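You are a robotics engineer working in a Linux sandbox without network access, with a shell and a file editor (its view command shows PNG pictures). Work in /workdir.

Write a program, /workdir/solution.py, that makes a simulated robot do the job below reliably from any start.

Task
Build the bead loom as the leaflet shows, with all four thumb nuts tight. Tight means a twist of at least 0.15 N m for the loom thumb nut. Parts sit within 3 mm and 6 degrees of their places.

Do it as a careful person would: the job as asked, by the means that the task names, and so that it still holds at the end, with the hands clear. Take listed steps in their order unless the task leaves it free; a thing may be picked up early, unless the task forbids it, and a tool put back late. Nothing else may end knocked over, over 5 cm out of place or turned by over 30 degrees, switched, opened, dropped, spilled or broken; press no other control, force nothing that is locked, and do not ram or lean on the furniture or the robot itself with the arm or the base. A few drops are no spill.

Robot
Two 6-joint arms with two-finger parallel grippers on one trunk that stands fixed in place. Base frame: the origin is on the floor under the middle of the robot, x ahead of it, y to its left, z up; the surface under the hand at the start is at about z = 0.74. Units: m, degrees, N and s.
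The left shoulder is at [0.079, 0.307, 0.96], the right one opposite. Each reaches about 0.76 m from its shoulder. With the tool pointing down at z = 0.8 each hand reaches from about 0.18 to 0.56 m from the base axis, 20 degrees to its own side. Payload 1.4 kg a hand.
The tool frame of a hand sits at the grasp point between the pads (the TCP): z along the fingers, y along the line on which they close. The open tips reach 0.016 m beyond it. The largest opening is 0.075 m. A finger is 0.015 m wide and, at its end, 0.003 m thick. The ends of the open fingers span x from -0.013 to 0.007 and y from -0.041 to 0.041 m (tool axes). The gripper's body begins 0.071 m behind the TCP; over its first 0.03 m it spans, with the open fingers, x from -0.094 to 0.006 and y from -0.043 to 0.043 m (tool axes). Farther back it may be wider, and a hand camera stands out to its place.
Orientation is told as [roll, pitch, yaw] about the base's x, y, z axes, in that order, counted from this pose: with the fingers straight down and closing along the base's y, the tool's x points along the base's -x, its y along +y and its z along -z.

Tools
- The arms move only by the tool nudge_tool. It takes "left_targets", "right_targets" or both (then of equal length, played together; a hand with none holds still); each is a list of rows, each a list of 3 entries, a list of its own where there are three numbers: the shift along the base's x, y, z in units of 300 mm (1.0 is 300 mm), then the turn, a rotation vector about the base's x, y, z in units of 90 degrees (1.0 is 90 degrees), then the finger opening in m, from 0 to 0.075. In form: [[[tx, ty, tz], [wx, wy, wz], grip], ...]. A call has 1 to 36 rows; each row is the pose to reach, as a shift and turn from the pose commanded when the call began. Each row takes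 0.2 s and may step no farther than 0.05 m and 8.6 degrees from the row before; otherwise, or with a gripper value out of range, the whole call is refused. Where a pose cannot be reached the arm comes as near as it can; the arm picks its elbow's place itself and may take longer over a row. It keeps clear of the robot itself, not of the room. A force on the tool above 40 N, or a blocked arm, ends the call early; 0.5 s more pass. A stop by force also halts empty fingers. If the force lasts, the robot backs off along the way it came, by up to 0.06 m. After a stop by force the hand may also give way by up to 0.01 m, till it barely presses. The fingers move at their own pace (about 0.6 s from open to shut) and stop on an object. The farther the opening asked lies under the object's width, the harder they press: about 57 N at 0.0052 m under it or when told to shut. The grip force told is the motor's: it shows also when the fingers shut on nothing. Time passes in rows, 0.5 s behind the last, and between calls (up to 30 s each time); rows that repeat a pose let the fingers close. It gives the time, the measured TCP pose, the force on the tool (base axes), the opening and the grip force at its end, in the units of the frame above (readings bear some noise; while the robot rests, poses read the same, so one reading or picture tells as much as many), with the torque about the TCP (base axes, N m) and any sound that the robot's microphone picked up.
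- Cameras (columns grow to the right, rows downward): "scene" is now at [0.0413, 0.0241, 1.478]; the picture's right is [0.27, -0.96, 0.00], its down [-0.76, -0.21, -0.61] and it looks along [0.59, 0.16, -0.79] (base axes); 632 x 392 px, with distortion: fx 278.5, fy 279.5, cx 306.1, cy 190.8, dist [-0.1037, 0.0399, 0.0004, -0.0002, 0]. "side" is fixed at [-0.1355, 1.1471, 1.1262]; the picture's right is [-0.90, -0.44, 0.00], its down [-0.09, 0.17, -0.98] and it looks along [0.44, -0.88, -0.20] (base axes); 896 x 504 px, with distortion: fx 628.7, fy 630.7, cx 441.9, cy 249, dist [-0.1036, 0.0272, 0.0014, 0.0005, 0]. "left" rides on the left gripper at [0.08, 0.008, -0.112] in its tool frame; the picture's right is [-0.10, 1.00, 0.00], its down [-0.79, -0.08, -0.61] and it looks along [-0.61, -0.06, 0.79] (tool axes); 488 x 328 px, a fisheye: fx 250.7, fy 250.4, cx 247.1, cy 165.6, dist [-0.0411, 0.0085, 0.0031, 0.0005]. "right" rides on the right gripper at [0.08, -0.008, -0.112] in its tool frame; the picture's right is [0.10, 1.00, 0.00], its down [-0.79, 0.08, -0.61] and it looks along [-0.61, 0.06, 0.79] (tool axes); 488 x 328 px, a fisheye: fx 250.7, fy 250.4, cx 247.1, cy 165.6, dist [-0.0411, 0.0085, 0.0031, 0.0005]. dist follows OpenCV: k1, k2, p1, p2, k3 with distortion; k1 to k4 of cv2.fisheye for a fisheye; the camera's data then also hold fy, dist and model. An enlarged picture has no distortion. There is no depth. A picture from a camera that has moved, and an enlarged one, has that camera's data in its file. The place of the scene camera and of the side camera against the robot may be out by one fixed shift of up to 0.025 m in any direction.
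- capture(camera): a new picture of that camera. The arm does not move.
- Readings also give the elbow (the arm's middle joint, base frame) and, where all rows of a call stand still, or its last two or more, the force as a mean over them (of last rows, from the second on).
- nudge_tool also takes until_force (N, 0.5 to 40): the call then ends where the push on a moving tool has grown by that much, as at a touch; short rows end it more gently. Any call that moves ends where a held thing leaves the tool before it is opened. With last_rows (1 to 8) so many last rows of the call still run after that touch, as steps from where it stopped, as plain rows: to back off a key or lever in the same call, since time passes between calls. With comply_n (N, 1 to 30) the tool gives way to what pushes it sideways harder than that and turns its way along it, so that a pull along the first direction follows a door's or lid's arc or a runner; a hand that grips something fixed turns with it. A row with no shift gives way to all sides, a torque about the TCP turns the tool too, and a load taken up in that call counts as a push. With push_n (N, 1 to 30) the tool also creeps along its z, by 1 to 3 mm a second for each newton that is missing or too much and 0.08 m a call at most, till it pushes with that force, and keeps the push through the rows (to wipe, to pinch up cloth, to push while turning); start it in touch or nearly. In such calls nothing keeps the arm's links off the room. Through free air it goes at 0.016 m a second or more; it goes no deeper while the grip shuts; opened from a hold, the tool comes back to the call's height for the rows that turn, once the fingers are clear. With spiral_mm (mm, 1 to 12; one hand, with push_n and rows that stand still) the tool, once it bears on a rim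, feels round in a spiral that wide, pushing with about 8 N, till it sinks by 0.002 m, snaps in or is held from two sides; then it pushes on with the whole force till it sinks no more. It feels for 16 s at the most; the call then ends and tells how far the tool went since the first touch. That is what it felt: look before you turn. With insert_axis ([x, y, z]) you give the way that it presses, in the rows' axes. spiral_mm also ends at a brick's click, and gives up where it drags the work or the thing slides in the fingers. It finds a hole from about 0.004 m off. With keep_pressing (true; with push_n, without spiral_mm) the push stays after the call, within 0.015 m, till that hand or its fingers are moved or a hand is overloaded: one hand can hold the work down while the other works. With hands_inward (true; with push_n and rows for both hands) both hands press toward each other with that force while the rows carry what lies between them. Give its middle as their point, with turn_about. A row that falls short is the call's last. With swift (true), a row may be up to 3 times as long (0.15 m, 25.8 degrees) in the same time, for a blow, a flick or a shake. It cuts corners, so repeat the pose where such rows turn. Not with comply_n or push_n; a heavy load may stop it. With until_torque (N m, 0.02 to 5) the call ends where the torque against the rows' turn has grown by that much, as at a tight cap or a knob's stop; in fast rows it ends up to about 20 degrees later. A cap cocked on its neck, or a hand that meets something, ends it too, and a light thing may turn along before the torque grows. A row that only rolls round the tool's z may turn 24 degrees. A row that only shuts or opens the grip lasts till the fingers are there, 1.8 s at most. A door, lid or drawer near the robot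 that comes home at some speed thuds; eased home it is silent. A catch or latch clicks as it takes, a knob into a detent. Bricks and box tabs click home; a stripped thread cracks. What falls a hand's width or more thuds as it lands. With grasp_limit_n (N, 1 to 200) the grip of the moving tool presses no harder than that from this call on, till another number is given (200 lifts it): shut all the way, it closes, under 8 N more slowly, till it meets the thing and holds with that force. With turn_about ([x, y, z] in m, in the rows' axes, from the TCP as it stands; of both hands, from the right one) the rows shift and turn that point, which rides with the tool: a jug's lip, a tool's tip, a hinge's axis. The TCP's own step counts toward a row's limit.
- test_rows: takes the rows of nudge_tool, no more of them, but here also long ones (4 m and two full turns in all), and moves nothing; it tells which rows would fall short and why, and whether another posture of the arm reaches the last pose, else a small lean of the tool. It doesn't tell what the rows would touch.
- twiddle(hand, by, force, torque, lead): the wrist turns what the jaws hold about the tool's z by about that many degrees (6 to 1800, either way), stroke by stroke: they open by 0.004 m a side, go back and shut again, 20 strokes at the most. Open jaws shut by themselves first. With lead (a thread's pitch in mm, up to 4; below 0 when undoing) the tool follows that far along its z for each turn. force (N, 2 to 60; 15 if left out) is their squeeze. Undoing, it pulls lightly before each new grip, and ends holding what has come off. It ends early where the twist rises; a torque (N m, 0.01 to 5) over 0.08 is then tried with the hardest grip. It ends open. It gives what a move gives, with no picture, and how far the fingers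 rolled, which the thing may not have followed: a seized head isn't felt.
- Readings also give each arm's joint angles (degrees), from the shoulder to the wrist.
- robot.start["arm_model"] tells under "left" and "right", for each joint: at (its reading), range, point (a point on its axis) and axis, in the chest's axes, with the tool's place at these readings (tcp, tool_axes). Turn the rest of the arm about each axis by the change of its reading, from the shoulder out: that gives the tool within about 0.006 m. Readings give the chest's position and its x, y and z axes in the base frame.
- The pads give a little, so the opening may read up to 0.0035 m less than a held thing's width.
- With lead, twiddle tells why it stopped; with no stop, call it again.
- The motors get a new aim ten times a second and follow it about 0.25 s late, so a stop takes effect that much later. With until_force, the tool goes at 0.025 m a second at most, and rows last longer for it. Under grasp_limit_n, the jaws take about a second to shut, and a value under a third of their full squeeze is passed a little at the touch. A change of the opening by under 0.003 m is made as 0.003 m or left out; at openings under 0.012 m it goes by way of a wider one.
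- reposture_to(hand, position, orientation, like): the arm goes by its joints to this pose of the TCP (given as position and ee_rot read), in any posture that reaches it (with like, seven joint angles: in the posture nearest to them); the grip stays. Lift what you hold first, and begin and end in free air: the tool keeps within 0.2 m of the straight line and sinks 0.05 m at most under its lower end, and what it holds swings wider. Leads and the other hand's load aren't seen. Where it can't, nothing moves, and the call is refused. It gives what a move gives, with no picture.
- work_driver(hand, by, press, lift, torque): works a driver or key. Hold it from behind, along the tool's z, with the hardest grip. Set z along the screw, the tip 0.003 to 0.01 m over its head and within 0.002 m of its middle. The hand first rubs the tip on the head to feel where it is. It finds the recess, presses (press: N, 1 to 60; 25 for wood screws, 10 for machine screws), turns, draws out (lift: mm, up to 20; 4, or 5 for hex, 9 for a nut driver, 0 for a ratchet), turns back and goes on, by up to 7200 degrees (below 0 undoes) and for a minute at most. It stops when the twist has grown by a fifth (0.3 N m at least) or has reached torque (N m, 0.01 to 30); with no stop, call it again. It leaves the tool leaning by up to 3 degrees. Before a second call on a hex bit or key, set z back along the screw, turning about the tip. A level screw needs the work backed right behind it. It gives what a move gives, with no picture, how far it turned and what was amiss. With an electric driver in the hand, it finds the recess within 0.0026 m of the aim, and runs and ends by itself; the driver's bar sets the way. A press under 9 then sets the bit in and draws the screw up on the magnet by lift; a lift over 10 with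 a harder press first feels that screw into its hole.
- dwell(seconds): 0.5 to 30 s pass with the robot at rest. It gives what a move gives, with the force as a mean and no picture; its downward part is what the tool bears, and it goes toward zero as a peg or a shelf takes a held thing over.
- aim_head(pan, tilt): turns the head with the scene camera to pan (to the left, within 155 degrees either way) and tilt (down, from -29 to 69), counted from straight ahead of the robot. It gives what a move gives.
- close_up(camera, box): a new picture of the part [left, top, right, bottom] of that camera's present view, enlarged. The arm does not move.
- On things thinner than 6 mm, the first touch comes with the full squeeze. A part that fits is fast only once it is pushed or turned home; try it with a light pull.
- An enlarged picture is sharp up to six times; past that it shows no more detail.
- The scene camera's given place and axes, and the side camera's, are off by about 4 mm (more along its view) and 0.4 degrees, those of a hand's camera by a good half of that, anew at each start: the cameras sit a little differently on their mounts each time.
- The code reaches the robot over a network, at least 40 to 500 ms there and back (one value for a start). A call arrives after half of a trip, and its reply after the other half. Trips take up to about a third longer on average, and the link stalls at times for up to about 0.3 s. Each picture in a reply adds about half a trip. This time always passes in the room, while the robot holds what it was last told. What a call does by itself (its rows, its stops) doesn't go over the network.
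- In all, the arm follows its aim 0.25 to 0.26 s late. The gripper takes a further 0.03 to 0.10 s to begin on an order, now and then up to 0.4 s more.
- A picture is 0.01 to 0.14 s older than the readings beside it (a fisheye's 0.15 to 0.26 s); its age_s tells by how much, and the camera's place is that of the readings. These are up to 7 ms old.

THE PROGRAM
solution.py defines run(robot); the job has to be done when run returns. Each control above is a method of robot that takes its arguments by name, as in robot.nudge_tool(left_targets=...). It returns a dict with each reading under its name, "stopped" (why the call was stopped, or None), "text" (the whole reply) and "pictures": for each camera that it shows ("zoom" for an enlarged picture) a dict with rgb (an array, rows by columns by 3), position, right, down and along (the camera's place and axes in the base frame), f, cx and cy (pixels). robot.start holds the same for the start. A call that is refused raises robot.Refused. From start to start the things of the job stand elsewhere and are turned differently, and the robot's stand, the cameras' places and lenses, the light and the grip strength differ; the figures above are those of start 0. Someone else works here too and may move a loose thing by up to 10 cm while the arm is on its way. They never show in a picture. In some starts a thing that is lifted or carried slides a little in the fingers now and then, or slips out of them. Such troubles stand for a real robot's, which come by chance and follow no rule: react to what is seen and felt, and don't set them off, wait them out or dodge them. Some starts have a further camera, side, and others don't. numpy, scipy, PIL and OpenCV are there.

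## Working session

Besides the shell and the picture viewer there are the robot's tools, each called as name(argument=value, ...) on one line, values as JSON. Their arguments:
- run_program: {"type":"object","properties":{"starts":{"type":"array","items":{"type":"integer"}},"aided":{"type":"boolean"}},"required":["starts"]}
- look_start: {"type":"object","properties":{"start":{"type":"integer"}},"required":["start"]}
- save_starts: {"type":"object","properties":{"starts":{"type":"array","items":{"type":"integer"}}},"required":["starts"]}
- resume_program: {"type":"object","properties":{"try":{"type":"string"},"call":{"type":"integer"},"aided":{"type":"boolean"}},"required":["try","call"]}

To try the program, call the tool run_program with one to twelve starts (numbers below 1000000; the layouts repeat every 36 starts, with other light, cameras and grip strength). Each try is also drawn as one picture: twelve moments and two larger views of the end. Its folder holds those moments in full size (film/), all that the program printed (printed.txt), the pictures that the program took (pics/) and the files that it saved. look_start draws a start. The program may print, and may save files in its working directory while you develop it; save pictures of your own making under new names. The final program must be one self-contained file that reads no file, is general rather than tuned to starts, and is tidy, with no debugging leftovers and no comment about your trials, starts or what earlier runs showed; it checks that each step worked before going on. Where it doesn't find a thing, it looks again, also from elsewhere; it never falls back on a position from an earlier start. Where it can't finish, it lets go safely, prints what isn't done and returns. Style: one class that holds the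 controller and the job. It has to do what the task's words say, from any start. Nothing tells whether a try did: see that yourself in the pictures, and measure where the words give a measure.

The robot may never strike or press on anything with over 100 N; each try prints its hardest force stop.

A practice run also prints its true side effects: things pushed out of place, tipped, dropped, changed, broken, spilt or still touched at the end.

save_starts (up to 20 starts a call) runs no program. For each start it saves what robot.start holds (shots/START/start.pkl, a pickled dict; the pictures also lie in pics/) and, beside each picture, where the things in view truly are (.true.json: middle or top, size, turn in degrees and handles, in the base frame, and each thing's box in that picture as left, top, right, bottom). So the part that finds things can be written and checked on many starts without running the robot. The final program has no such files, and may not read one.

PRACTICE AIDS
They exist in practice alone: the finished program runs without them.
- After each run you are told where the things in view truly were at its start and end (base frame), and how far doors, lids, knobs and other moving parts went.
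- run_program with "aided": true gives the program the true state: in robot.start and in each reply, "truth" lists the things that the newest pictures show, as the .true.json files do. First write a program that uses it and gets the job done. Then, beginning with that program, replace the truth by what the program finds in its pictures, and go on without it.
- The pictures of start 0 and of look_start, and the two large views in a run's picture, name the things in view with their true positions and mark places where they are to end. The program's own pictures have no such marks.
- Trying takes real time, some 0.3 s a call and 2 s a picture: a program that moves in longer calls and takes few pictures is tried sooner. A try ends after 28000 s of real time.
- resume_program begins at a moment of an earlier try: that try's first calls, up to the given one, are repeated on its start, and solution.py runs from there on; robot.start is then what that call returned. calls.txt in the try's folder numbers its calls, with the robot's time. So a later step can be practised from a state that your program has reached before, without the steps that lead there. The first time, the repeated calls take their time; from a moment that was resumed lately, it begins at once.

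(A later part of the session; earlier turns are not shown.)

```bash
cd /workdir; ls; wc -l src/*.py; diff -rq src tmp/src_c9a; cat build.py
```

```text
build.py
dev
pics
runs
shots
solution.py
src
start0
tmp
   179 src/a_geom.py
   206 src/b_parts.py
   201 src/c_match.py
   387 src/d_scene.py
   462 src/e_plan.py
   560 src/f_robot.py
  1995 total
"""python3 build.py [final] [key=value ...]  -> dev/loom.py, solution.py"""
import glob,sys,json
s=''.join(open(f).read() for f in sorted(glob.glob('/workdir/src/*.py'))).rstrip()+'\n'
open('/workdir/dev/loom.py','w').write(s)
if 'final' in sys.argv: open('/workdir/solution.py','w').write(s)
elif 'debug' in sys.argv:
    cfg={k:(int(v) if v.isdigit() else v) for k,v in (a.split('=') for a in sys.argv[1:] if '=' in a)}
    open('/workdir/solution.py','w').write(s+open('/workdir/dev/debug.py').read().replace("json.load(open('/workdir/dev/cfg.json'))",repr(cfg)))
```

```bash
cd /workdir; sed -n 1,420p src/f_robot.py
```

```text
# ----------------------------------------------------------------------------------- controller

WHOLE, WIDE, NEAR, FINGERS = [50, 0, 440, 200], [90, 0, 400, 190], [120, 0, 370, 200], [160, 90, 334, 250]
PATIENCE = 16  # setbacks before giving up
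DIPS = 16  # tries at a place before the part is taken anew
GIVE = .0013  # how far the arm seems to sink on after its load bears
THREAD = .005  # how far a nut has to be screwed down after it meets the thread


class LoomBuilder:
    """Surveys the table, does the next step of the leaflet, and starts over until the loom is complete.

    A step that goes wrong raises RuntimeError; the hands then let go and the step is planned afresh.
    """

    def __init__(self, robot):
        self.robot, self.reading = robot, robot.start
        self.scene, self.tiles, self.tight = None, None, set()
        self.arms = [Record(name=name, side=side, error=np.zeros(9), drift=np.eye(4), sightings=[], mishaps=[],
                            opening=.075, load=None, close_in=False) for name, side in (("left", 1), ("right", -1))]
        for arm in self.arms:
            arm.aim = arm.q = self.motors(arm)
            arm.mount = inv(forward(arm.side, arm.q)) @ camera_pose(self.reading["pictures"][arm.name])

    # ---- readings

    def call(self, control, **arguments):
        reply = getattr(self.robot, control)(**arguments)
        if "left_position" in reply:
            self.reading = reply
        return reply

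    def motors(self, arm):
        rotation = Rotation.from_euler("xyz", self.reading[arm.name + "_ee_rot"], degrees=True).as_matrix()
        return inverse(arm.side, pose(rotation, self.reading[arm.name + "_position"]) @ DOWN)

    def joints(self, arm):
        """The joint angles: within its play, a joint stays where it was."""
        q = self.motors(arm)
        arm.q = np.clip(arm.q, q - JOINT_PLAY, q + JOINT_PLAY)
        return arm.q

    def tool(self, arm):
        return tool_at(arm, self.joints(arm))

    def width(self, arm):
        return self.reading[arm.name + "_grip_width"]

    # ---- moving

    def play(self, paths, **options):
        """Leads arms through rows of joint angles, aiming ahead by each joint's friction; tells of a stop."""
        aims = []
        for arm, rows in paths:
            at, aim = self.joints(arm), [arm.aim]
            for q in [*rows, rows[-1]]:
                aim.append(q + np.clip(aim[-1] - at + 3 * (q - at), -JOINT_FRICTION, JOINT_FRICTION))
                at, arm.q = q, np.clip(arm.q, q - 2 * JOINT_PLAY, q + 2 * JOINT_PLAY)
            aims.append((arm, np.array(aim)))
        for first in range(0, len(paths[0][1]) + 1, 36):
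            targets = {}
            for arm, aim in aims:
                poses = forward(arm.side, aim[first:first + 37])
                steps = [step_to(poses[0], T) for T in poses[1:]]
                targets[arm.name + "_targets"] = [[(step[:3] / .3).tolist(), (step[3:] / DEG / 90).tolist(), arm.opening]
                                                  for step in steps]
            stopped = self.call("nudge_tool", **targets, **options)["stopped"]
            for arm, aim in aims:
                arm.aim = self.motors(arm) if stopped else aim[first:first + 37][-1]
                self.check_load(arm)
            if stopped and not any(name.startswith("until") for name in options):
                raise RuntimeError(f"a move was stopped: {stopped}")
            if stopped:
                return True
        return False

    def follow(self, arm, rows, **options):
        """Plays rows, and unless they are stopped, learns from where the arm comes to rest."""
        stopped = self.play([(arm, rows)], **options)
        if not stopped:
            q = self.joints(arm)
            arm.aim = q + np.clip(arm.aim + .6 * (q - rows[-1]) - q, -JOINT_FRICTION - .7, JOINT_FRICTION + .7)
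        return stopped

    def rows_to(self, arm, goal, shift):
        return spaced(arm.side, [self.joints(arm), *joints_for(arm, straight(self.tool(arm), goal, shift))])

    def line(self, arm, goal):
        self.follow(arm, self.rows_to(arm, goal, .025))

    def settle(self, arm, goal, tolerance=.9, tries=4):
        """Goes to goal, and corrects until the tool is within tolerance (mm; twice as much in height) of it."""
        for _ in range(tries):
            if norm(step_to(self.tool(arm), goal) / spread((tolerance, tolerance, 2 * tolerance), tolerance)) < 1:
                break
            self.line(arm, goal)

    def feel(self, arm, goal, force=8):
        """Goes straight toward goal until something is in the way; gives the distance that is left."""
        way = goal[:3, 3] - self.tool(arm)[:3, 3]
        left, way = norm(way), unit(way)
        arm.close_in, stalls = True, 0
        for _ in range(6):
            self.follow(arm, self.rows_to(arm, goal, .005), until_force=force)
            before, left = left, (goal[:3, 3] - self.tool(arm)[:3, 3]) @ way
            stalls += before - left < .001
            if left < .004 or stalls > 1:
                break
            goal = shifted(self.tool(arm), left * way)
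        return left

    def travel(self, arm, goal):
        """Goes to goal by a way over the top of things."""
        points = hand_points(max(arm.opening, self.width(arm)))
        if arm.load is not None:
            edges = KINDS[arm.load.part.kind].shape.edges
            points = np.vstack([points, apply(arm.load.T, edges[::len(edges) // 150 + 1, :3])])
        stops = [self.joints(arm), joints_for(arm, goal)]
        if self.scene is not None:
            stops = route(arm, obstacles(self.scene, arm.load and arm.load.part), stops[0], goal, points)
        arm.drift, arm.close_in = np.eye(4), False
        self.follow(arm, spaced(arm.side, [*stops[:-1], joints_for(arm, goal)]))

    def park(self, arm):
        """Takes the arm out of the head camera's view."""
        goal = attitude([.19, .5, 1], 45) if arm.side > 0 else attitude([.22, -.42, 1], -30)
        if norm(step_to(self.tool(arm), goal)[:3]) > .04:
            self.travel(arm, goal)

    def grip(self, arms, opening, **options):
        for arm in arms:
            arm.opening = float(np.clip(opening, 0, .075))
        self.call("nudge_tool", **{arm.name + "_targets": [[[0, 0, 0], [0, 0, 0], arm.opening]] for arm in arms}, **options)

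    def back_away(self, arm, rise=.02):
        arm.close_in = False
        start, above, clear = way_out(self.tool(arm), rise)
        poses = np.vstack([straight(start, above, .012), straight(above, clear, .025)])
        self.follow(arm, spaced(arm.side, [self.joints(arm), *joints_for(arm, poses)]))

    def check_load(self, arm):
        if arm.load is not None and self.width(arm) < arm.load.width - .005:
            part, arm.load = arm.load.part, None
            self.scene.parts = [other for other in self.scene.parts if other is not part]
            raise RuntimeError(f"the {part.kind} left the fingers")

    # ---- looking

    def zoom(self, camera, window):
        return self.call("close_up", camera=camera, box=window)["pictures"]["zoom"]

    def look(self, arm, window):
        picture, q = self.zoom(arm.name, window), self.joints(arm)
        view = make_view(picture["rgb"], picture["f"], (picture["cx"], picture["cy"]), tool_at(arm, q) @ arm.mount)
        view.q, view.hand = q, hand_solids(self.width(arm))
        return view

    def screens(self, arm, view):
        """The solids of the hand and of what it holds."""
        held = [] if arm.load is None else [placed(KINDS[arm.load.part.kind].shape, arm.load.T)]
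        return placed(join(view.hand, *held), tool_at(arm, view.q)).solids

    def take_bearings(self, arm, view, s, rough=False):
        """Corrects the tool's pose by where a shape of known place shows; tells whether it showed."""
        tool, screens = tool_at(arm, view.q), self.screens(arm, view)
        pivot = pose(position=tool[:3, 3])
        s = placed(s, inv(pivot))

        def attempt(deviation, reach, trials):
            starts = [pivot] + [T for _, T in slide(view, s, trials, reach, screens)[:3]]
            found = max((fit([view], s, pivot, deviation, screens, T) for T in starts), key=lambda result: result.gain)
            found.information -= np.diag(deviation ** -2.)
            return found

        found = attempt(spread(4, 1.5), 20, [pivot])
        if rough or found.score < .4:
            tilts = (-4, 0, 4)
            trials = [shifted(pivot, depth * view.T[:3, 2]) @ turn(X, a) @ turn(Y, b) @ turn(Z, c)
                      for a in tilts for b in tilts for c in tilts for depth in (-.015, 0, .015)]
            wide = attempt(spread(20, 4), 60, trials)
            found = wide if wide.score > found.score + .06 * (not rough) else found
        if found.score < .22:
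            return False
        tool = pivot @ inv(found.T) @ tool
        arm.sightings.append(sighting(view.q, tool, found.information))
        calibrate(arm)
        arm.drift = tool @ inv(calibrated(arm.side, view.q, arm.error))
        view.T = tool @ arm.mount
        return True

    def find_near(self, arm, view, part):
        """The part's pose in a hand camera's view, if it lies much as expected; else notes how it does lie."""
        k, found = KINDS[part.kind], examine(view, self.scene, part, self.screens(arm, view))
        distance, turned = apart(k, found.T, part.T)
        if found.score > .3 and distance < .009 and turned < 12:
            return closest_same(k, found.T, part.T)
        if found.score > .32:
            part.T, part.score, part.merit = found.T, 0, 1
            arm.mishaps.pop()
        else:
            part.misses += 1
        raise RuntimeError(f"the {part.kind} does not lie as it was seen")

    def study_load(self, arm, s):
        """Looks how the part lies in the fingers, and how the tool stands to the shape."""
        load, view = arm.load, self.look(arm, NEAR)
        k = KINDS[load.part.kind]
        own = Record(**{**vars(view), "T": arm.mount})
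        for _ in range(3):
            held, deviation = placed(k.shape, load.taken), spread((2, .5, 1.2), (.7, 2, .7))
            matches = slide(own, held, turn(Y, np.arange(-24, 25, 3)), 50, view.hand.solids)
            found = max((fit([own], held, np.eye(4), deviation, view.hand.solids, T)
                         for T in [np.eye(4)] + [T for _, T in matches[:2]]), key=lambda result: result.gain)
            if found.score < (.32 if k is KINDS["nut"] else .22):
                raise RuntimeError(f"the {load.part.kind} does not lie in the fingers as expected")
            load.T = found.T @ load.taken
            if norm(step_to(np.eye(4), found.T) / deviation) < 1.6:
                break
            load.taken = load.T
        if not self.take_bearings(arm, view, s):
            raise RuntimeError("the hand camera does not show what is expected")

    def find_mount(self, arm):
        """Finds where the hand's camera sits against the fingers."""
        self.grip([arm], .04)
        view = self.look(arm, FINGERS)
        grey = np.log(view.rgb.astype(np.float32) + 20).mean(2)
        grey = np.clip(grey - np.percentile(grey, 15), .25, .8).astype(np.float32)
        view.T, view.tone = arm.mount, cv2.GaussianBlur(np.dstack([grey, 0 * grey, 0 * grey]), (0, 0), .8)
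        fingers = finger_edges(self.width(arm))
        found = fit([view], fingers, np.eye(4), spread(3, .3), start=slide(view, fingers, [np.eye(4)], 30)[0][1])
        if found.score > .2:
            arm.mount = inv(found.T) @ arm.mount

    def calibrate_arm(self, arm):
        """Looks at the table from postures as unlike as those of the job."""
        y = max(arm.side * self.scene.base[1, 3], 0)
        for x, out, z, yaw, tilt in ((.46, .08, .93, -25, 15), (.43, .14, .89, -85, 0), (.43, .2, .9, 55, 0),
                                     (.54, .12, .89, -15, 38), (.4, .02, .89, -20, 5)):
            self.travel(arm, attitude([x, arm.side * (y + out), z], arm.side * yaw, tilt))
            self.take_bearings(arm, self.look(arm, WIDE), scene_shape(self.scene), rough=True)
        self.park(arm)
        if len(arm.sightings) < 3:
            raise RuntimeError(f"the {arm.name} hand's camera does not show the table as expected")

    def find_table(self):
        """Aims the head, finds the board, and takes the first pictures around it."""
        for pan, tilt in ((3, 56), (0, 50), (8, 60)):
            self.call("aim_head", pan=pan, tilt=tilt)
            picture = self.call("capture", camera="scene")["pictures"]["scene"]
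            middle = np.array([.5, .02])
            for _ in range(2):
                self.tiles = tiles_around(picture, middle)
                pictures = [self.zoom("scene", tile) for tile in self.tiles]
                board = find_board(overhead_view(pictures, camera_pose(picture), middle)).T[:2, 3]
                if np.abs(board - middle).max() < .03:
                    self.scene = first_scene(pictures, middle)
                    break
                middle = np.clip(board, (.4, -.15), (.65, .2))
            if self.scene is not None:
                return pictures
        raise RuntimeError("the board and the base do not show")

    def search(self, name):
        """Looks with the hand cameras for a part that the head camera does not see."""
        scene = self.scene
        for x, out, yaw, lean in ((.57, .14, -80, 25), (.44, .14, -80, 0), (.55, .3, 80, 20), (.3, .2, -60, 0), (.36, .34, 60, 0)):
            for arm in self.arms:
                goal = shifted(turn(Y, -lean) @ attitude([0, 0, 0], arm.side * yaw), [x, arm.side * out, .93])
                self.travel(arm, goal)
                view = self.look(arm, WHOLE)
                self.take_bearings(arm, view, scene_shape(scene))
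                self.park(arm)
                picture = dict(rgb=view.rgb, f=view.f, cx=view.centre[0], cy=view.centre[1])
                view = overhead_view([picture], view.T, scene.middle)
                find_parts(view, scene, colour_masks(view, scene.board), name)
                if any(part.kind == name and part.place is None for part in scene.parts):
                    return

    def survey(self):
        """Brings the scene up to date from the head camera; at first, also calibrates the arms."""
        for arm in self.arms:
            self.park(arm)
        pictures = self.find_table() if self.scene is None else [self.zoom("scene", tile) for tile in self.tiles]
        scene = self.scene
        view = overhead_view(pictures, scene.head, scene.middle)
        clarity = follow_loom(view, scene)
        if clarity <= .25:
            raise RuntimeError("the loom does not show")
        scene.parts = [part for part in scene.parts if still_there(view, scene, part, clarity)]
        self.tight &= {part.place for part in scene.parts if part.kind == "nut"}
        add_new_parts(view, scene)
        for arm in self.arms:
            if len(arm.sightings) < 3:
                self.find_mount(arm)
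                self.calibrate_arm(arm)

    # ---- handling parts

    def pick(self, part, move):
        arm, k = move.arm, KINDS[part.kind]
        grasp, width, rise = k.grasps.tools[move.grasp], k.grasps.widths[move.grasp], rise_for(self.scene, k, part.T)
        arm.opening = float(move.opening)
        self.travel(arm, way_out(move.start @ grasp, rise)[2])
        view = self.look(arm, NEAR)
        if not self.take_bearings(arm, view, scene_shape(self.scene)):
            raise RuntimeError("the hand camera does not show what is expected")
        start = self.find_near(arm, view, part) @ inv(part.T) @ move.start
        way = way_out(start @ grasp, rise)
        self.settle(arm, way[1], 1.2)
        if self.feel(arm, way[0]) > .004:
            raise RuntimeError(f"the fingers met something on their way to the {part.kind}")
        self.settle(arm, way[0], 1.8)
        slip = step_to(np.eye(4), inv(self.tool(arm)) @ way[0]) * [1, 0, 1, 0, 1, 0]
        self.grip([arm], 0, grasp_limit_n=30 if k is KINDS["dish"] else 200)
        if not -.0045 < self.width(arm) - width < .002:
            raise RuntimeError(f"the fingers did not close on the {part.kind} as expected")
        held = moved(np.eye(4), slip) @ inv(grasp)
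        arm.load = Record(part=part, T=held, taken=held, width=self.width(arm), home=way)
        self.line(arm, way[1])

    def release(self, arm, room):
        arm.load = None
        self.grip([arm], self.width(arm) + .001 + 2 * room)
        self.back_away(arm)

    def set_down(self, arm, goal, end):
        """Puts the load down on a free spot, where it settles from the pose goal into the pose end."""
        part, world = arm.load.part, scene_shape(self.scene, arm.load.part)
        self.travel(arm, shifted(goal, .025 * Z) @ inv(arm.load.T))
        self.study_load(arm, world)
        self.line(arm, shifted(goal, .012 * Z) @ inv(arm.load.T))
        if self.feel(arm, shifted(goal, -.0015 * Z) @ inv(arm.load.T), 7) > .008:
            raise RuntimeError(f"the {part.kind} met something on its way down")
        part.T = end
        self.release(arm, .007)

    def seat(self, arm, goal, place, room):
        """Lowers the load into its place on the loom, and lets go once it is seen to sit.

        It dips the load lightly, at spots ever farther around the one that the camera gives, until it sinks.
        The height at which the load bears instead corrects what the camera tells worst, its distance.
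        A shallow place is first touched beside its middle for that alone.
        """
        load, loom, up = arm.load, loom_shape(self.scene), self.scene.base[:3, 2]
        k = KINDS[load.part.kind]
        spare = THREAD * (k is KINDS["nut"])
        goal, entry = shifted(goal, up * spare), k.entry - spare

        def over(height, aside=0):
            return shifted(goal, up * height + aside) @ inv(load.T)

        def height():
            return (point(self.tool(arm) @ load.T, k.middle) - point(goal, k.middle)) @ up

        def straight_to(level):
            return shifted(self.tool(arm), up * (level - height()))

        def dip(spot, depth, tries=2):
            self.settle(arm, over(entry + .003, spot), tries=tries)
            self.play([(arm, self.rows_to(arm, straight_to(entry - depth), .004))])
            return height() - entry + GIVE

        def correct(excess):
            step = pose(position=-np.clip(excess, -.006, .006) * sight / (sight @ up) @ self.tool(arm)[:3, :3])
            load.T, load.taken = step @ load.T, step @ load.taken

        self.travel(arm, over(entry + .018))
        self.study_load(arm, loom)
        sight = point(goal, k.middle) - (over(0) @ arm.mount)[:3, 3]
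        for side in (1, -1) * (entry < .01):
            excess = dip(side * .004 * unit(np.cross(up, sight)), .007, 1)
            self.line(arm, straight_to(entry + .004 + max(excess, 0)))
            if excess > -.003 or side < 0:
                correct(excess)
                break
        for i in range(DIPS):
            if not np.isfinite(strain(joints_for(arm, over(0)) * .97 + JOINT_LIMITS.mean(1) * .03)):
                break
            if i % 4 == 0:
                self.line(arm, over(entry + .005))
                self.study_load(arm, loom)
            excess = dip(point(turn(Z, 137.5 * i), X * 1.5 * MM * np.cbrt(i)), .005, 2 if i else 4)
            if excess > -.0012:
                correct(.6 * excess)
            else:
                self.feel(arm, straight_to(-.003))
                self.study_load(arm, loom)
                if sits(k, self.tool(arm) @ load.T, goal):
                    load.part.T, load.part.place = goal, place
                    return self.release(arm, room)
            self.line(arm, straight_to(entry + .004))
        raise RuntimeError(f"the {load.part.kind} does not go into its place")

    def carry(self, part, move):
        if not np.isfinite(move.cost):
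            raise RuntimeError(f"there is no way to take the {part.kind}")
        grasps = KINDS[part.kind].grasps
        move.arm.mishaps.append(move.start @ grasps.tools[move.grasp])
        self.pick(part, move)
        if move.place is None:
            self.set_down(move.arm, move.goal, move.end)
        else:
            self.seat(move.arm, move.goal, move.place, .6 * grasps.rooms[move.grasp])
        move.arm.mishaps.pop()

    def let_go(self):
        """After a setback: puts any load back where it was taken from, opens the fingers and backs away."""
        for arm in self.arms:
            if arm.load is not None:
                home = arm.load.home
                rise = rise_for(self.scene, KINDS[arm.load.part.kind], self.tool(arm) @ arm.load.T)
                self.line(arm, shifted(self.tool(arm), (rise + .01) * Z))
                self.travel(arm, home[1])
                self.feel(arm, home[0], 6)
            if arm.close_in and arm.opening == 0:
                self.release(arm, .006)
            elif arm.close_in:
                self.back_away(arm)
```

```bash
cd /workdir; sed -n 420,560p src/f_robot.py
```

```text
    # ---- the job

    def bring_base(self):
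        """Clears the way, then carries the base by two studs to where both arms reach all its places."""
        scene, shift = self.scene, plan_base(self.scene)
        if shift.in_way:
            moves = [(part, plan_aside(self.arms, scene, part, shift)) for part in shift.in_way]
            return self.carry(*min(moves, key=lambda option: option[1].cost))
        handles = plan_handles(self.arms, scene, shift.goal)
        if any(handle is None for handle in handles):
            raise RuntimeError("there is no way to take the base")
        for arm, handle in zip(self.arms, handles):
            way, arm.opening = way_out(handle, .03), STUD_OPENING
            self.travel(arm, way[2])
            if not self.take_bearings(arm, self.look(arm, NEAR), loom_shape(scene)):
                raise RuntimeError("the base is not where it was")
            self.line(arm, way[1])
            if self.feel(arm, way[0]) > .004:
                raise RuntimeError("the fingers met something on their way to a stud")
        self.grip(self.arms, 0, grasp_limit_n=200)
        if min(self.width(arm) for arm in self.arms) < .002:
            raise RuntimeError("the fingers missed a stud")
        start, end = (lifted_base(T, np.mean(handles, axis=0)[:3, 3], scene.base) for T in (scene.base, shift.goal))
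        way = [straight(scene.base, start, .005), straight(start, end, .012), straight(end, shift.goal, .004)]
        shifts = np.vstack(way) @ inv(scene.base)
        stopped = self.play([(arm, joints_for(arm, shifts @ self.tool(arm))) for arm in self.arms], until_force=25)
        move_loom(scene, shifted(shift.goal, (self.tool(self.arms[0]) - shifts[-1] @ handles[0])[:3, 3] * [1, 1, 0]))
        self.grip(self.arms, self.width(self.arms[0]) + .02)
        for arm in self.arms:
            self.back_away(arm, .03)
        if stopped:
            raise RuntimeError("the base met something")

    def add_part(self, name, free):
        """Makes the best next move with a loose part of this kind; the far places are filled first."""
        scene, k = self.scene, KINDS[name]
        if not any(part.kind == name and part.place is None for part in scene.parts):
            self.search(name)
        parts = [part for part in scene.parts if part.kind == name and part.place is None]
        if not parts:
            scene.phantoms.clear()
            raise RuntimeError(f"no loose {name} shows")
        out = {place: (scene.base @ k.places[place])[0, 3] for place in free}
        places = [place for place in free if out[place] > max(out.values()) - .04]
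        for detours in (0, 3):
            moves = [(part, plan_move(self.arms, scene, part, places, loom_zone(scene.base), detours)) for part in parts]
            part, move = min(moves, key=lambda option: option[1].cost + 4 * (option[0].merit < CERTAIN))
            if move.cost < 5.5:
                break
        if not np.isfinite(move.cost):
            scene.phantoms += parts
            scene.parts = [other for other in scene.parts if other.kind != name or other.place is not None]
        self.carry(part, move)

    def tighten(self, nut):
        """Screws a nut down stroke by stroke, until it resists the twist that counts as tight, with a reserve."""
        arm, tools = plan_strokes(self.arms, self.scene, nut)
        if len(tools) < 6:
            raise RuntimeError("there is no room to turn a nut")
        loom, above = loom_shape(self.scene, nut), shifted(tools, .018 * Z)
        marks, corrections = [len(tools) - 1, len(tools) // 2, 0], []
        arm.opening = NUT_OPENING
        self.travel(arm, shifted(above[-1], .012 * Z))
        for before, i in zip(marks[:1] + marks, marks):
            self.follow(arm, spaced(arm.side, [self.joints(arm), *joints_for(arm, above[np.r_[before:i:-3, i]])]))
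            if not self.take_bearings(arm, self.look(arm, NEAR), loom):
                raise RuntimeError("the loom is not where it was")
            corrections.append(joints_for(arm, tools[i]))
        rows = joints_for(arm, tools)
        corrections = np.array(corrections) - rows[marks]
        rows += np.array([np.interp(np.arange(len(tools)), marks[::-1], column[::-1]) for column in corrections.T]).T
        if self.feel(arm, tools[0]) > .003:
            raise RuntimeError("the fingers met something on their way to a nut")
        firm = False
        for _ in range(4 + int(3200 / 5 / len(rows))):
            self.grip([arm], 0, grasp_limit_n=200 if firm else 45)
            if not .016 < self.width(arm) < .023:
                raise RuntimeError("the fingers did not close on a nut as expected")
            if firm:
                stopped = self.play([(arm, spaced(arm.side, rows[:13], degrees=3))], until_torque=.25)
            else:
                stopped = self.play([(arm, rows[np.r_[1:len(rows) - 1:3, -1]])], until_torque=.15, swift=True)
            self.grip([arm], NUT_OPENING)
            if firm and stopped:
                break
            firm, reached = stopped, np.abs(rows - self.joints(arm)).sum(1).argmin()
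            self.follow(arm, rows[np.r_[reached:0:-3, 0]], swift=True)
            self.settle(arm, tool_at(arm, rows[0]), 2.5, 2)
        self.back_away(arm)
        view = self.look(arm, NEAR)
        seat = self.scene.base @ KINDS["nut"].places[nut.place]
        if self.take_bearings(arm, view, loom):
            trials = [fit([view], KINDS["nut"].shape, T, spread((.5, .5, 3), .5), self.screens(arm, view))
                      for T in (seat, shifted(seat, THREAD * Z))]
            nut.T = max(trials, key=lambda result: result.gain).T
        if not (firm and stopped and nut.T[2, 3] - seat[2, 3] < .002):
            raise RuntimeError("a nut is not tight yet")
        self.tight.add(nut.place)

    def undone(self):
        """The kinds that are not complete, in the leaflet's order, each with its free places."""
        parts = [] if self.scene is None else self.scene.parts
        kinds = []
        for name, k in KINDS.items():
            seated = [part for part in parts if part.kind == name and part.place is not None]
            free = [place for place in range(len(k.places)) if all(part.place != place for part in seated)]
            if free or name == "nut" and len(self.tight) < len(seated):
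                kinds.append((name, free))
        return kinds

    def advance(self):
        name, free = self.undone()[0]
        loose = [part for part in self.scene.parts if part.kind == "nut" and part.place not in {None, *self.tight}]
        if farthest_reach(self.scene.base) > .533 or self.scene.base[0, 3] < .41:
            self.bring_base()
        elif name == "nut" and loose:
            self.tighten(loose[0])
        else:
            self.add_part(name, free)

    def build(self):
        setbacks = 0
        for _ in range(70):
            try:
                self.let_go()
                self.survey()
                if not self.undone() or setbacks >= PATIENCE:
                    break
                self.advance()
            except (RuntimeError, self.robot.Refused) as trouble:
                setbacks += 1
                print("Setback:", trouble)
                if setbacks > PATIENCE + 1:
                    break
        left = ", ".join(name + "s" * (len(KINDS[name].places) > 1) for name, _ in self.undone())
        print(f"Not done: {left}." if left else "The loom is built and its four nuts are tight.")


def run(robot):
    LoomBuilder(robot).build()
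```

```bash
cd /workdir; cat src/d_scene.py
```

```text
# ------------------------------------------------------------------------------ reading the table

PIXEL = .0008
CERTAIN = .75  # the merit from which a part counts as surely found


def tiles_around(picture, middle):
    """Six parts of the head camera's picture that together show the table around middle."""
    tiles = []
    for xs in ((-.25, .03), (-.01, .32)):
        for ys in ((-.55, -.16), (-.2, .2), (.16, .55)):
            c = apply(inv(camera_pose(picture)), [(middle[0] + x, middle[1] + y, BOARD_TOP) for x in xs for y in ys])
            flat = c[:, :2] / c[:, 2:]
            r2 = (flat ** 2).sum(1, keepdims=True)
            pixels = flat * (1 + picture["dist"][0] * r2 + picture["dist"][1] * r2 ** 2) * picture["f"]
            pixels = np.clip(pixels + [picture["cx"], picture["cy"]], 0, picture["rgb"].shape[1::-1])
            tiles.append([*pixels.min(0).tolist(), *pixels.max(0).tolist()])
    return tiles


def overhead_view(pictures, camera, middle):
    """Joins enlarged pictures into one that looks straight down from the same place on the table around middle."""
    f = (camera[2, 3] - BOARD_TOP) / PIXEL
    T = pose(np.array([-Y, -X, -Z]).T, camera[:3, 3])
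    centre = (np.array([middle[1] + .6, middle[0] + .35]) - camera[1::-1, 3]) / PIXEL
    size = (int(1.2 / PIXEL), int(.62 / PIXEL))
    total, weight = np.zeros(size[::-1] + (3,), np.float32), np.full(size[::-1], 1e-6, np.float32)
    to_rays = inv([[f, 0, centre[0]], [0, f, centre[1]], [0, 0, 1]])
    for picture in pictures:
        K = np.array([[picture["f"], 0, picture["cx"]], [0, picture["f"], picture["cy"]], [0, 0, 1]])
        rows, columns = (np.minimum(np.arange(n), np.arange(n)[::-1]) for n in picture["rgb"].shape[:2])
        fade = np.minimum(rows[:, None], columns).astype(np.float32) ** 2
        fade *= picture["rgb"].any(-1)
        warp = K @ camera[:3, :3].T @ T[:3, :3] @ to_rays
        fade = cv2.warpPerspective(fade, warp, size, flags=cv2.INTER_LINEAR | cv2.WARP_INVERSE_MAP)
        rgb = cv2.warpPerspective(picture["rgb"], warp, size, flags=cv2.INTER_CUBIC | cv2.WARP_INVERSE_MAP)
        total += rgb * fade[..., None]
        weight += fade
    view = make_view((total / weight[..., None]).astype(np.uint8), f, centre, T)
    view.tone[widened((weight < 1).astype(np.uint8), 4) > 0] = np.nan
    return view


def find_board(view):
    """The grey board on the wooden table."""
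    cell = 4
    warmth = cv2.resize(view.tone[..., 2] + view.tone[..., 1] / 2, None, fx=1 / cell, fy=1 / cell,
                        interpolation=cv2.INTER_AREA)
    warmth = np.clip(np.nan_to_num(warmth, nan=np.nanmedian(warmth)), *np.nanpercentile(warmth, [15, 70]))
    size = (np.array([BOARD_LENGTH, BOARD_WIDTH]) / PIXEL / cell).astype(int)
    outer, middle, inner = (cv2.boxFilter(warmth, -1, tuple(size + grow), normalize=False) for grow in (24, 0, -24))
    contrast = (outer - middle) / (np.prod(size + 24) - np.prod(size))
    contrast -= (middle - inner) / (np.prod(size) - np.prod(size - 24))
    row, column = np.unravel_index(contrast.argmax(), contrast.shape)
    guess = shifted(turn(Z, -90), unproject(view, [column * cell, row * cell], BOARD_TOP))
    trials = [shifted(guess, Z * dz) @ turn(Z, yaw) for dz in np.arange(-30, 31, 6) * MM for yaw in np.arange(-6, 6.1, .5)]
    starts = [T for _, T in slide(view, BOARD, trials, 40, scale=3)[:3]]
    fits = [fit([view], BOARD, guess, spread(30, (.25, .25, 5)), start=T) for T in starts]
    return max(fits, key=lambda found: found.gain)


def inside_board(board, points):
    """How far within the board's rim each point lies; below zero outside it."""
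    local = np.abs((points[..., :2] - board[:2, 3]) @ board[:2, :2])
    return np.minimum(BOARD_LENGTH / 2 - local[..., 0], BOARD_WIDTH / 2 - local[..., 1])


def floor_under(scene, points):
    """The height of the table, the board or the base's top under each point."""
    z = TABLE_TOP + np.clip(3 * inside_board(scene.board, points), 0, BOARD_TOP - TABLE_TOP)
    local = apply(inv(scene.base), points)
    return np.where((np.abs(local[:, :2]) < [.148, .09]).all(1), points[:, 2] - local[:, 2] + 16 * MM, z)


def colour_masks(view, board):
    """Which pixels of the overhead view show which colour, judged against the board's grey felt."""
    log = np.log(cv2.GaussianBlur(view.rgb, (0, 0), 1).astype(np.float32) + 8)
    felt = np.zeros(log.shape[:2], np.uint8)
    corners = [(x * .38, y * .14, 0) for x, y in ((-1, -1), (1, -1), (1, 1), (-1, 1))]
    cv2.fillConvexPoly(felt, project(view, apply(board, corners)).astype(np.int32), 1)
    seen = view.rgb.any(-1)
    samples = log[(felt > 0) & seen][::20]
    warmth = samples[:, 0] - samples[:, 2]
    log -= np.median(samples[warmth < np.median(warmth)], axis=0)
    warm, pink = log[..., 0] - log[..., 2], (log[..., 0] + log[..., 2]) / 2 - log[..., 1]
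    beige = (pink > -.14) & (pink < -.015) & seen
    table = np.median(warm[(felt == 0) & beige & (warm > .2)])
    bluer, cooler = log[..., 2] - background(log[..., 2]), background(warm) - warm
    pale = (np.abs(pink) < .07) & (warm > -.05) & (warm < table - .05)
    return dict(wood=beige & (warm > table + .11), brown=(pink > .01) & (pink < .16) & (warm > .22),
                pink=(pink > .25) & (warm > .15), purple=(pink > .15) & (warm < .15),
                brass=without_specks((pink < -.15) & (warm > .25), 3), teal=(pink < -.06) & (warm < -.08),
                white=pale & ((bluer > .25) | (cooler > .07) & (warm > .05) & (bluer > -.4)),
                table=beige & (warm > .17))


def background(values):
    """The median of the surroundings, about a hand's width across."""
    small = np.clip(values[::4, ::4] * 80 + 128, 0, 255).astype(np.uint8)
    return (cv2.resize(cv2.medianBlur(small, 21), values.shape[::-1]).astype(np.float32) - 128) / 80


def widened(values, cells):
    return cv2.dilate(values, cv2.getStructuringElement(cv2.MORPH_ELLIPSE, (2 * cells + 1,) * 2))


def without_specks(mask, width):
    return cv2.morphologyEx(mask.astype(np.uint8), cv2.MORPH_OPEN, np.ones((width, width))) > 0


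def large_patches(mask, area):
    """Only those patches of the mask that cover more than that area."""
    _, labels, stats, _ = cv2.connectedComponentsWithStats(without_specks(mask, 5).astype(np.uint8))
    large = stats[:, cv2.CC_STAT_AREA] * PIXEL ** 2 > area
    large[0] = False
    return cv2.dilate(large[labels].astype(np.uint8), np.ones((9, 9))) > 0


def silhouette(view, s, T, low=(0, 0), size=None):
    """The pixels that a shape covers, in the window of that size whose corner is at low."""
    mask = np.zeros(view.rgb.shape[:2] if size is None else size[::-1], np.uint8)
    for body in s.solids:
        pixels = np.rint(np.clip(project(view, apply(T, body.points)) - low, -9e3, 9e3)).astype(np.int32)
        cv2.fillConvexPoly(mask, cv2.convexHull(pixels), 1)
    return mask > 0


def colour_overlap(view, k, T, mask, covered):
    """How well (0 to 1) the part's silhouette agrees with the pixels of its colours around it."""
    pixels = project(view, apply(T, k.shape.edges[:, :3]))
    low = np.clip(pixels.min(0) - 10, 0, np.array(mask.shape[::-1]) - 1).astype(int)
    high = np.clip(pixels.max(0) + 10, low + 1, mask.shape[::-1]).astype(int)
    window = np.s_[low[1]:high[1], low[0]:high[0]]
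    own = silhouette(view, k.shape, T, low, high - low)
    near = (cv2.dilate(own.astype(np.uint8), np.ones((13, 13))) > 0) & ~covered[window]
    own, coloured = own & near, mask[window] & near
    both = (own & coloured).sum()
    return both / (coloured.sum() + 30) * min(1., 2 * both / (own.sum() + 30))


def colour_seeds(view, k, masks, covered, most):
    """Places and headings where the part's colours show in the right pattern, likeliest first."""
    cell = 4
    small = {name: cv2.GaussianBlur(cv2.resize((masks[name] & ~covered).astype(np.float32), None, fx=1 / cell,
                                               fy=1 / cell, interpolation=cv2.INTER_AREA), (0, 0), 1.3)
             for name in k.colours}
    yaws = np.arange(0, 180, min(10., .2 / k.size)) if len(k.probes) > 1 else np.zeros(1)
    best = np.zeros_like(small[k.colours[0]])
    heading = np.zeros_like(best)
    for yaw in yaws:
        way = -np.array([np.sin(yaw * DEG), np.cos(yaw * DEG)]) * MM / PIXEL / cell
        match = np.mean([np.sqrt(np.roll(small[name], np.rint(-x * way[::-1]).astype(int), (0, 1)))
                         for x, name in k.probes], axis=0) ** 2
        heading[match > best] = yaw
        best = np.maximum(best, match)
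    seeds = []
    while len(seeds) < most and best.max() > .15:
        row, column = (int(i) for i in np.unravel_index(best.argmax(), best.shape))
        seeds.append((unproject(view, (np.array([column, row]) + .5) * cell, BOARD_TOP + k.middle[2]), heading[row, column]))
        way = np.array([np.sin(heading[row, column] * DEG), np.cos(heading[row, column] * DEG)]) * k.size * .7
        ends = [tuple(int(i) for i in (column, row) + side * way / PIXEL / cell) for side in (-1, 1)]
        cv2.line(best, *ends, 0, 9)
    return seeds


def landed(k, T, eye, level):
    """The pose slid along the line of sight until the part's lowest point is at that level."""
    ray = point(T, k.middle) - eye
    return shifted(T, ray / ray[2] * (level - (k.shape.edges[:, :3] @ T[2, :3]).min() - T[2, 3]))


def ground_at(scene, k, middle):
    """The levels on which a part there may lie, lowest first, and the direction of a rim that it may lean on."""
    levels = [TABLE_TOP, BOARD_TOP, point(scene.base, Z * 16 * MM)[2]]
    for upper, T, half in ((2, scene.base, (.15, .092)), (1, scene.board, (BOARD_LENGTH / 2, BOARD_WIDTH / 2))):
        within = half - np.abs(point(inv(T), middle)[:2])
        if within.min() > k.size + .008:
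            return [levels[upper]], None
        if within.min() > -k.size - .008 and (upper == 1 or within.min() > -k.size / 2):
            return levels[upper - 1:upper + 1], T[:3, 1 - within.argmin()]
    return levels[:1], None


def unsteadiness(scene, k, T):
    """How far the pose is from resting: sunk into the floor, or with its middle outside its feet."""
    points = apply(T, k.shape.edges[:, :3])
    sole = points[points[:, 2] < points[:, 2].min() + MM]
    sole = sole[::len(sole) // 12 + 1]
    points = np.vstack([points, *(sole + sole[:, None]) / 2])
    gaps = points[:, 2] - floor_under(scene, points)
    feet = cv2.convexHull((points[gaps < max(gaps.min() + MM, 3 * MM), :2] / MM).astype(np.float32))
    outside = -cv2.pointPolygonTest(feet, tuple(point(T, k.middle)[:2] / MM), True) * MM
    return max(0, outside) + max(0, abs(gaps.min()) - 4 * MM)


def ways_to_lie(scene, k, middle, yaw):
    """Groups of trial poses with their middle there, each with its level and its doubt about the lean."""
    levels, rim = ground_at(scene, k, middle)
    groups = [(level, [np.eye(4)], 1.5) for level in levels]
    if rim is not None:
        steepest = min(36, .7 / k.size + 10) if k.size < .1 else 4
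        groups.append((levels[0], turn(rim, np.array([-3, -2, -1, 1, 2, 3]) * steepest / 3), 8))
    for up, _ in k.rests:
        if k.round_about is not None and abs(up @ k.round_about) > .9:
            yaws = np.zeros(1)
        elif len(k.probes) == 1 or up is X:
            yaws = np.arange(0, 360 // (1 + (len(k.probes) > 1)), 20)
        else:
            yaws = yaw + np.linspace(-1, 1, 7) * min(18, .45 / k.size)
            yaws = np.r_[yaws, yaws + 180] if up is Y and len(k.same) == 2 else yaws
        for level, leans, doubt in groups:
            turns = (np.array(leans)[:, None] @ turn(Z, yaws) @ aligning(up, Z)).reshape(-1, 4, 4)
            yield shifted(turns, middle - point(turns, k.middle)), level, doubt


def fit_resting(view, k, T, level, doubt, others, scatter=4.):
    """Fits a part whose lowest point is at that level, with that doubt about its lean."""
    for _ in range(2):
        T = landed(k, T, view.T[:3, 3], level)
        found = fit([view], k.shape, T, spread((8, 8, 1.5), (doubt, doubt, 8)), others, scatter=scatter)
        T, scatter = found.T, 2
    return found


def identify(view, scene, k, middle, yaw, others, reach, agreement, favourite=None):
    """The best-fitting way for such a part to lie near middle; agreement is a second opinion on each pose."""
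    starts = []
    for trials, level, doubt in ways_to_lie(scene, k, middle, yaw):
        matches = slide(view, k.shape, [landed(k, T, view.T[:3, 3], level) for T in trials], reach, others)
        rated = [(match * agreement(T) - min(.05, 5 * unsteadiness(scene, k, T)), T) for match, T in matches[:14]]
        rated.sort(key=lambda start: -start[0])
        starts += [(rating, T, level, doubt) for rating, T in rated[:1 + (doubt > 5)]]
    best = max(start[0] for start in starts)
    found = [fit_resting(view, k, *start[1:], others) for start in starts if start[0] >= best - .4 * abs(best)]
    found += [favourite] * (favourite is not None)
    most = max(result.count for result in found) + 5
    for result in found:
        edges = (result.score + 1.5 * result.gain / most) / 2
        result.merit = edges + agreement(result.T) / 2 - min(.2, 25 * unsteadiness(scene, k, result.T))
    return max(found, key=lambda result: result.merit + .12 * (result is favourite))


def examine(view, scene, part, screens):
    """How a part lies according to a close view."""
    k, others = KINDS[part.kind], solids_of(scene, part) + screens
    starts = [part.T, slide(view, k.shape, [part.T], 24, others)[0][1]]
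    found = max((fit([view], k.shape, part.T, spread((3, 3, 1.2), (2.5, 2.5, 4)), others, T) for T in starts),
                key=lambda result: result.gain)
    middle, yaw = point(found.T, k.middle), np.arctan2(part.T[1, 0], part.T[0, 0]) / DEG
    if found.score < .3 or k.round_about is not Z:
        return identify(view, scene, k, middle, yaw, others, 30, lambda T: 1, found)
    usual = unevenness(view, k.shape, found.T, middle, k.size)
    return identify(view, scene, k, middle, yaw, others, 12,
                    lambda T: np.exp(min(usual - unevenness(view, k.shape, T, middle, k.size))), found)


def find_leaflet(view, board):
    """The leaflet's card, which stands behind the board; None if it does not show."""
    guess = board @ at_mm(0, 230, -10)
    T = slide(view, LEAFLET, [guess @ turn(Z, yaw) for yaw in np.arange(-30, 31)], 120, scale=3)[0][1]
    found = fit([view], LEAFLET, T, spread((10, 10, 1), (1, .2, 3)))
    return found.T if found.score > .2 else None


def find_base(view, board, wood):
    """The base, either way round, near the widest patch of wood."""
    patch = cv2.blur(wood[::4, ::4].astype(np.float32), (50, 50))
    row, column = np.unravel_index(patch.argmax(), patch.shape)
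    middle = shifted(board, unproject(view, [column * 4, row * 4], BOARD_TOP) - board[:3, 3])
    matches = slide(view, BASE, [middle @ turn(Z, yaw) for yaw in np.arange(0, 180, 1.5)], 90, scale=3)
    fits = [fit([view], BASE, T @ turn(Z, flip), spread((6, 6, 2), (1, 1, 3)))
            for _, T in matches[:2] for flip in (0, 180)]
    return max(fits, key=lambda found: found.gain)


def solids_of(scene, without=None):
    """The solids of the board, the base and the parts."""
    things = [(BOARD, shifted(scene.board, -2 * MM * Z)), (BASE, scene.base)]
    things += [(KINDS[part.kind].shape, part.T) for part in scene.parts if part is not without]
    return [body for s, T in things for body in placed(shape(solids=s.solids), T).solids]


def loom_shape(scene, without=None):
    """The base and the parts that sit on it, where they stand."""
    seated = [part for part in scene.parts if part.place is not None and part is not without]
    return join(placed(BASE, scene.base), *[placed(KINDS[part.kind].shape, part.T) for part in seated])


def scene_shape(scene, without=None):
    loose = [part for part in scene.parts if part.place is None and part is not without]
    return join(placed(BOARD, scene.board), loom_shape(scene, without),
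                *[placed(KINDS[part.kind].shape, part.T) for part in loose])


def move_loom(scene, base):
    for part in scene.parts:
        if part.place is not None:
            part.T = base @ inv(scene.base) @ part.T
    scene.base = base


def refit(view, s, T, deviation, yaws, reach):
    """Fits a large shape close to where it was or, failing that, turned by up to yaws and reach pixels away."""
    found = fit([view], s, T, deviation)
    if found.score < .42:
        matches = slide(view, s, T @ turn(Z, np.arange(-yaws, yaws + 1)), reach, scale=3)
        found = max([found] + [fit([view], s, T, deviation) for _, T in matches[:3]], key=lambda result: result.gain)
    return found


def follow_loom(view, scene):
    """Finds the board and the loom again; gives how clearly the loom showed."""
    board = refit(view, BOARD, scene.board, spread((5, 5, .05), (.01, .01, 1)), 8, 60)
    if board.score > .25 and norm(step_to(scene.board, board.T) / spread(1, .2)) > 1:
        scene.board = board.T
    loom = refit(view, placed(loom_shape(scene), inv(scene.base)), scene.base, spread((4, 4, .7), (.7, 1.5, 2)), 45, 300)
    if loom.score > .25:
        move_loom(scene, loom.T)
    return loom.score


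def still_there(view, scene, part, clarity):
    """Whether a known part shows where it was last seen or put. What a hand camera keeps missing is no part."""
    k = KINDS[part.kind]
    found = fit([view], k.shape, part.T, spread((1.5, 1.5, 1), 1.5), solids_of(scene, part), scatter=2)
    if part.place is not None:
        return found.score > .62 * clarity
    unmoved = found.score > max(.25, .8 * part.score) and norm(step_to(found.T, part.T)[:3]) < .003
    if unmoved and part.misses > 1:
        scene.phantoms.append(part)
    return unmoved and part.misses <= 1 and (part.merit > CERTAIN or part.misses > 0)


def covered_pixels(view, scene):
    """The pixels of an overhead view that show the known parts, or things that are no parts."""
    covered = scene.foreign.copy()
    if scene.leaflet is not None:
        covered |= widened(silhouette(view, LEAFLET, scene.leaflet).astype(np.uint8), 6) > 0
    for part in scene.parts:
        covered |= silhouette(view, KINDS[part.kind].shape, part.T)
    return covered


def find_parts(view, scene, masks, name):
    """Adds the parts of one kind that the scene lacks, as far as they show."""
    k = KINDS[name]
    missing = len(k.places) - sum(part.kind == name for part in scene.parts)
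    if not missing:
        return
    covered = covered_pixels(view, scene) | ("wood" in k.colours) & silhouette(view, BASE, scene.base)
    mask = np.any([masks[colour] for colour in k.colours], axis=0)
    others, found = solids_of(scene), []
    known = [Record(T=part.T, merit=np.inf) for part in scene.parts + scene.phantoms if part.kind == name]
    for middle, yaw in colour_seeds(view, k, masks, covered, missing + 9):
        if sum(result.merit > CERTAIN for result in found) < missing:
            result = identify(view, scene, k, middle, yaw, others, 20, lambda T: colour_overlap(view, k, T, mask, covered))
            twins = [other for other in found + known if apart(k, other.T, result.T)[0] < .015]
            if all(result.merit > other.merit for other in twins):
                found = [other for other in found if not any(other is twin for twin in twins)] + [result]
    found.sort(key=lambda result: -result.merit)
    scene.parts += [Record(kind=name, T=result.T, score=result.score, merit=result.merit, place=None, misses=0)
                    for result in found[:missing] if result.merit > .5]


def first_scene(pictures, middle):
    """The board, the leaflet and the base, and the head camera's pose corrected so that the board lies level."""
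    head = camera_pose(pictures[0])
    seen = find_board(overhead_view(pictures, head, middle))
    board = shifted(turn(Z, np.arctan2(seen.T[1, 0], seen.T[0, 0]) / DEG), [*seen.T[:2, 3], BOARD_TOP])
    head = board @ inv(seen.T) @ head
    view = overhead_view(pictures, head, middle)
    masks = colour_masks(view, board)
    scene = Record(head=head, middle=middle, board=board, leaflet=find_leaflet(view, board), parts=[], phantoms=[],
                   foreign=large_patches(masks["brass"], .002))
    scene.cloth, scene.table = (cv2.remap(mask.astype(np.uint8), project(view, GRID).astype(np.float32), None,
                                          cv2.INTER_NEAREST) > 0 for mask in (scene.foreign, masks["table"]))
    base = find_base(view, board, masks["wood"] & ~covered_pixels(view, scene))
    scene.base = base.T
    return scene if min(seen.score, base.score) > .25 else None


def add_new_parts(view, scene):
    masks = colour_masks(view, scene.board)
    for name in ("rail", "roller", "dish", "spool", "comb", "block", "nut"):
        find_parts(view, scene, masks, name)
```

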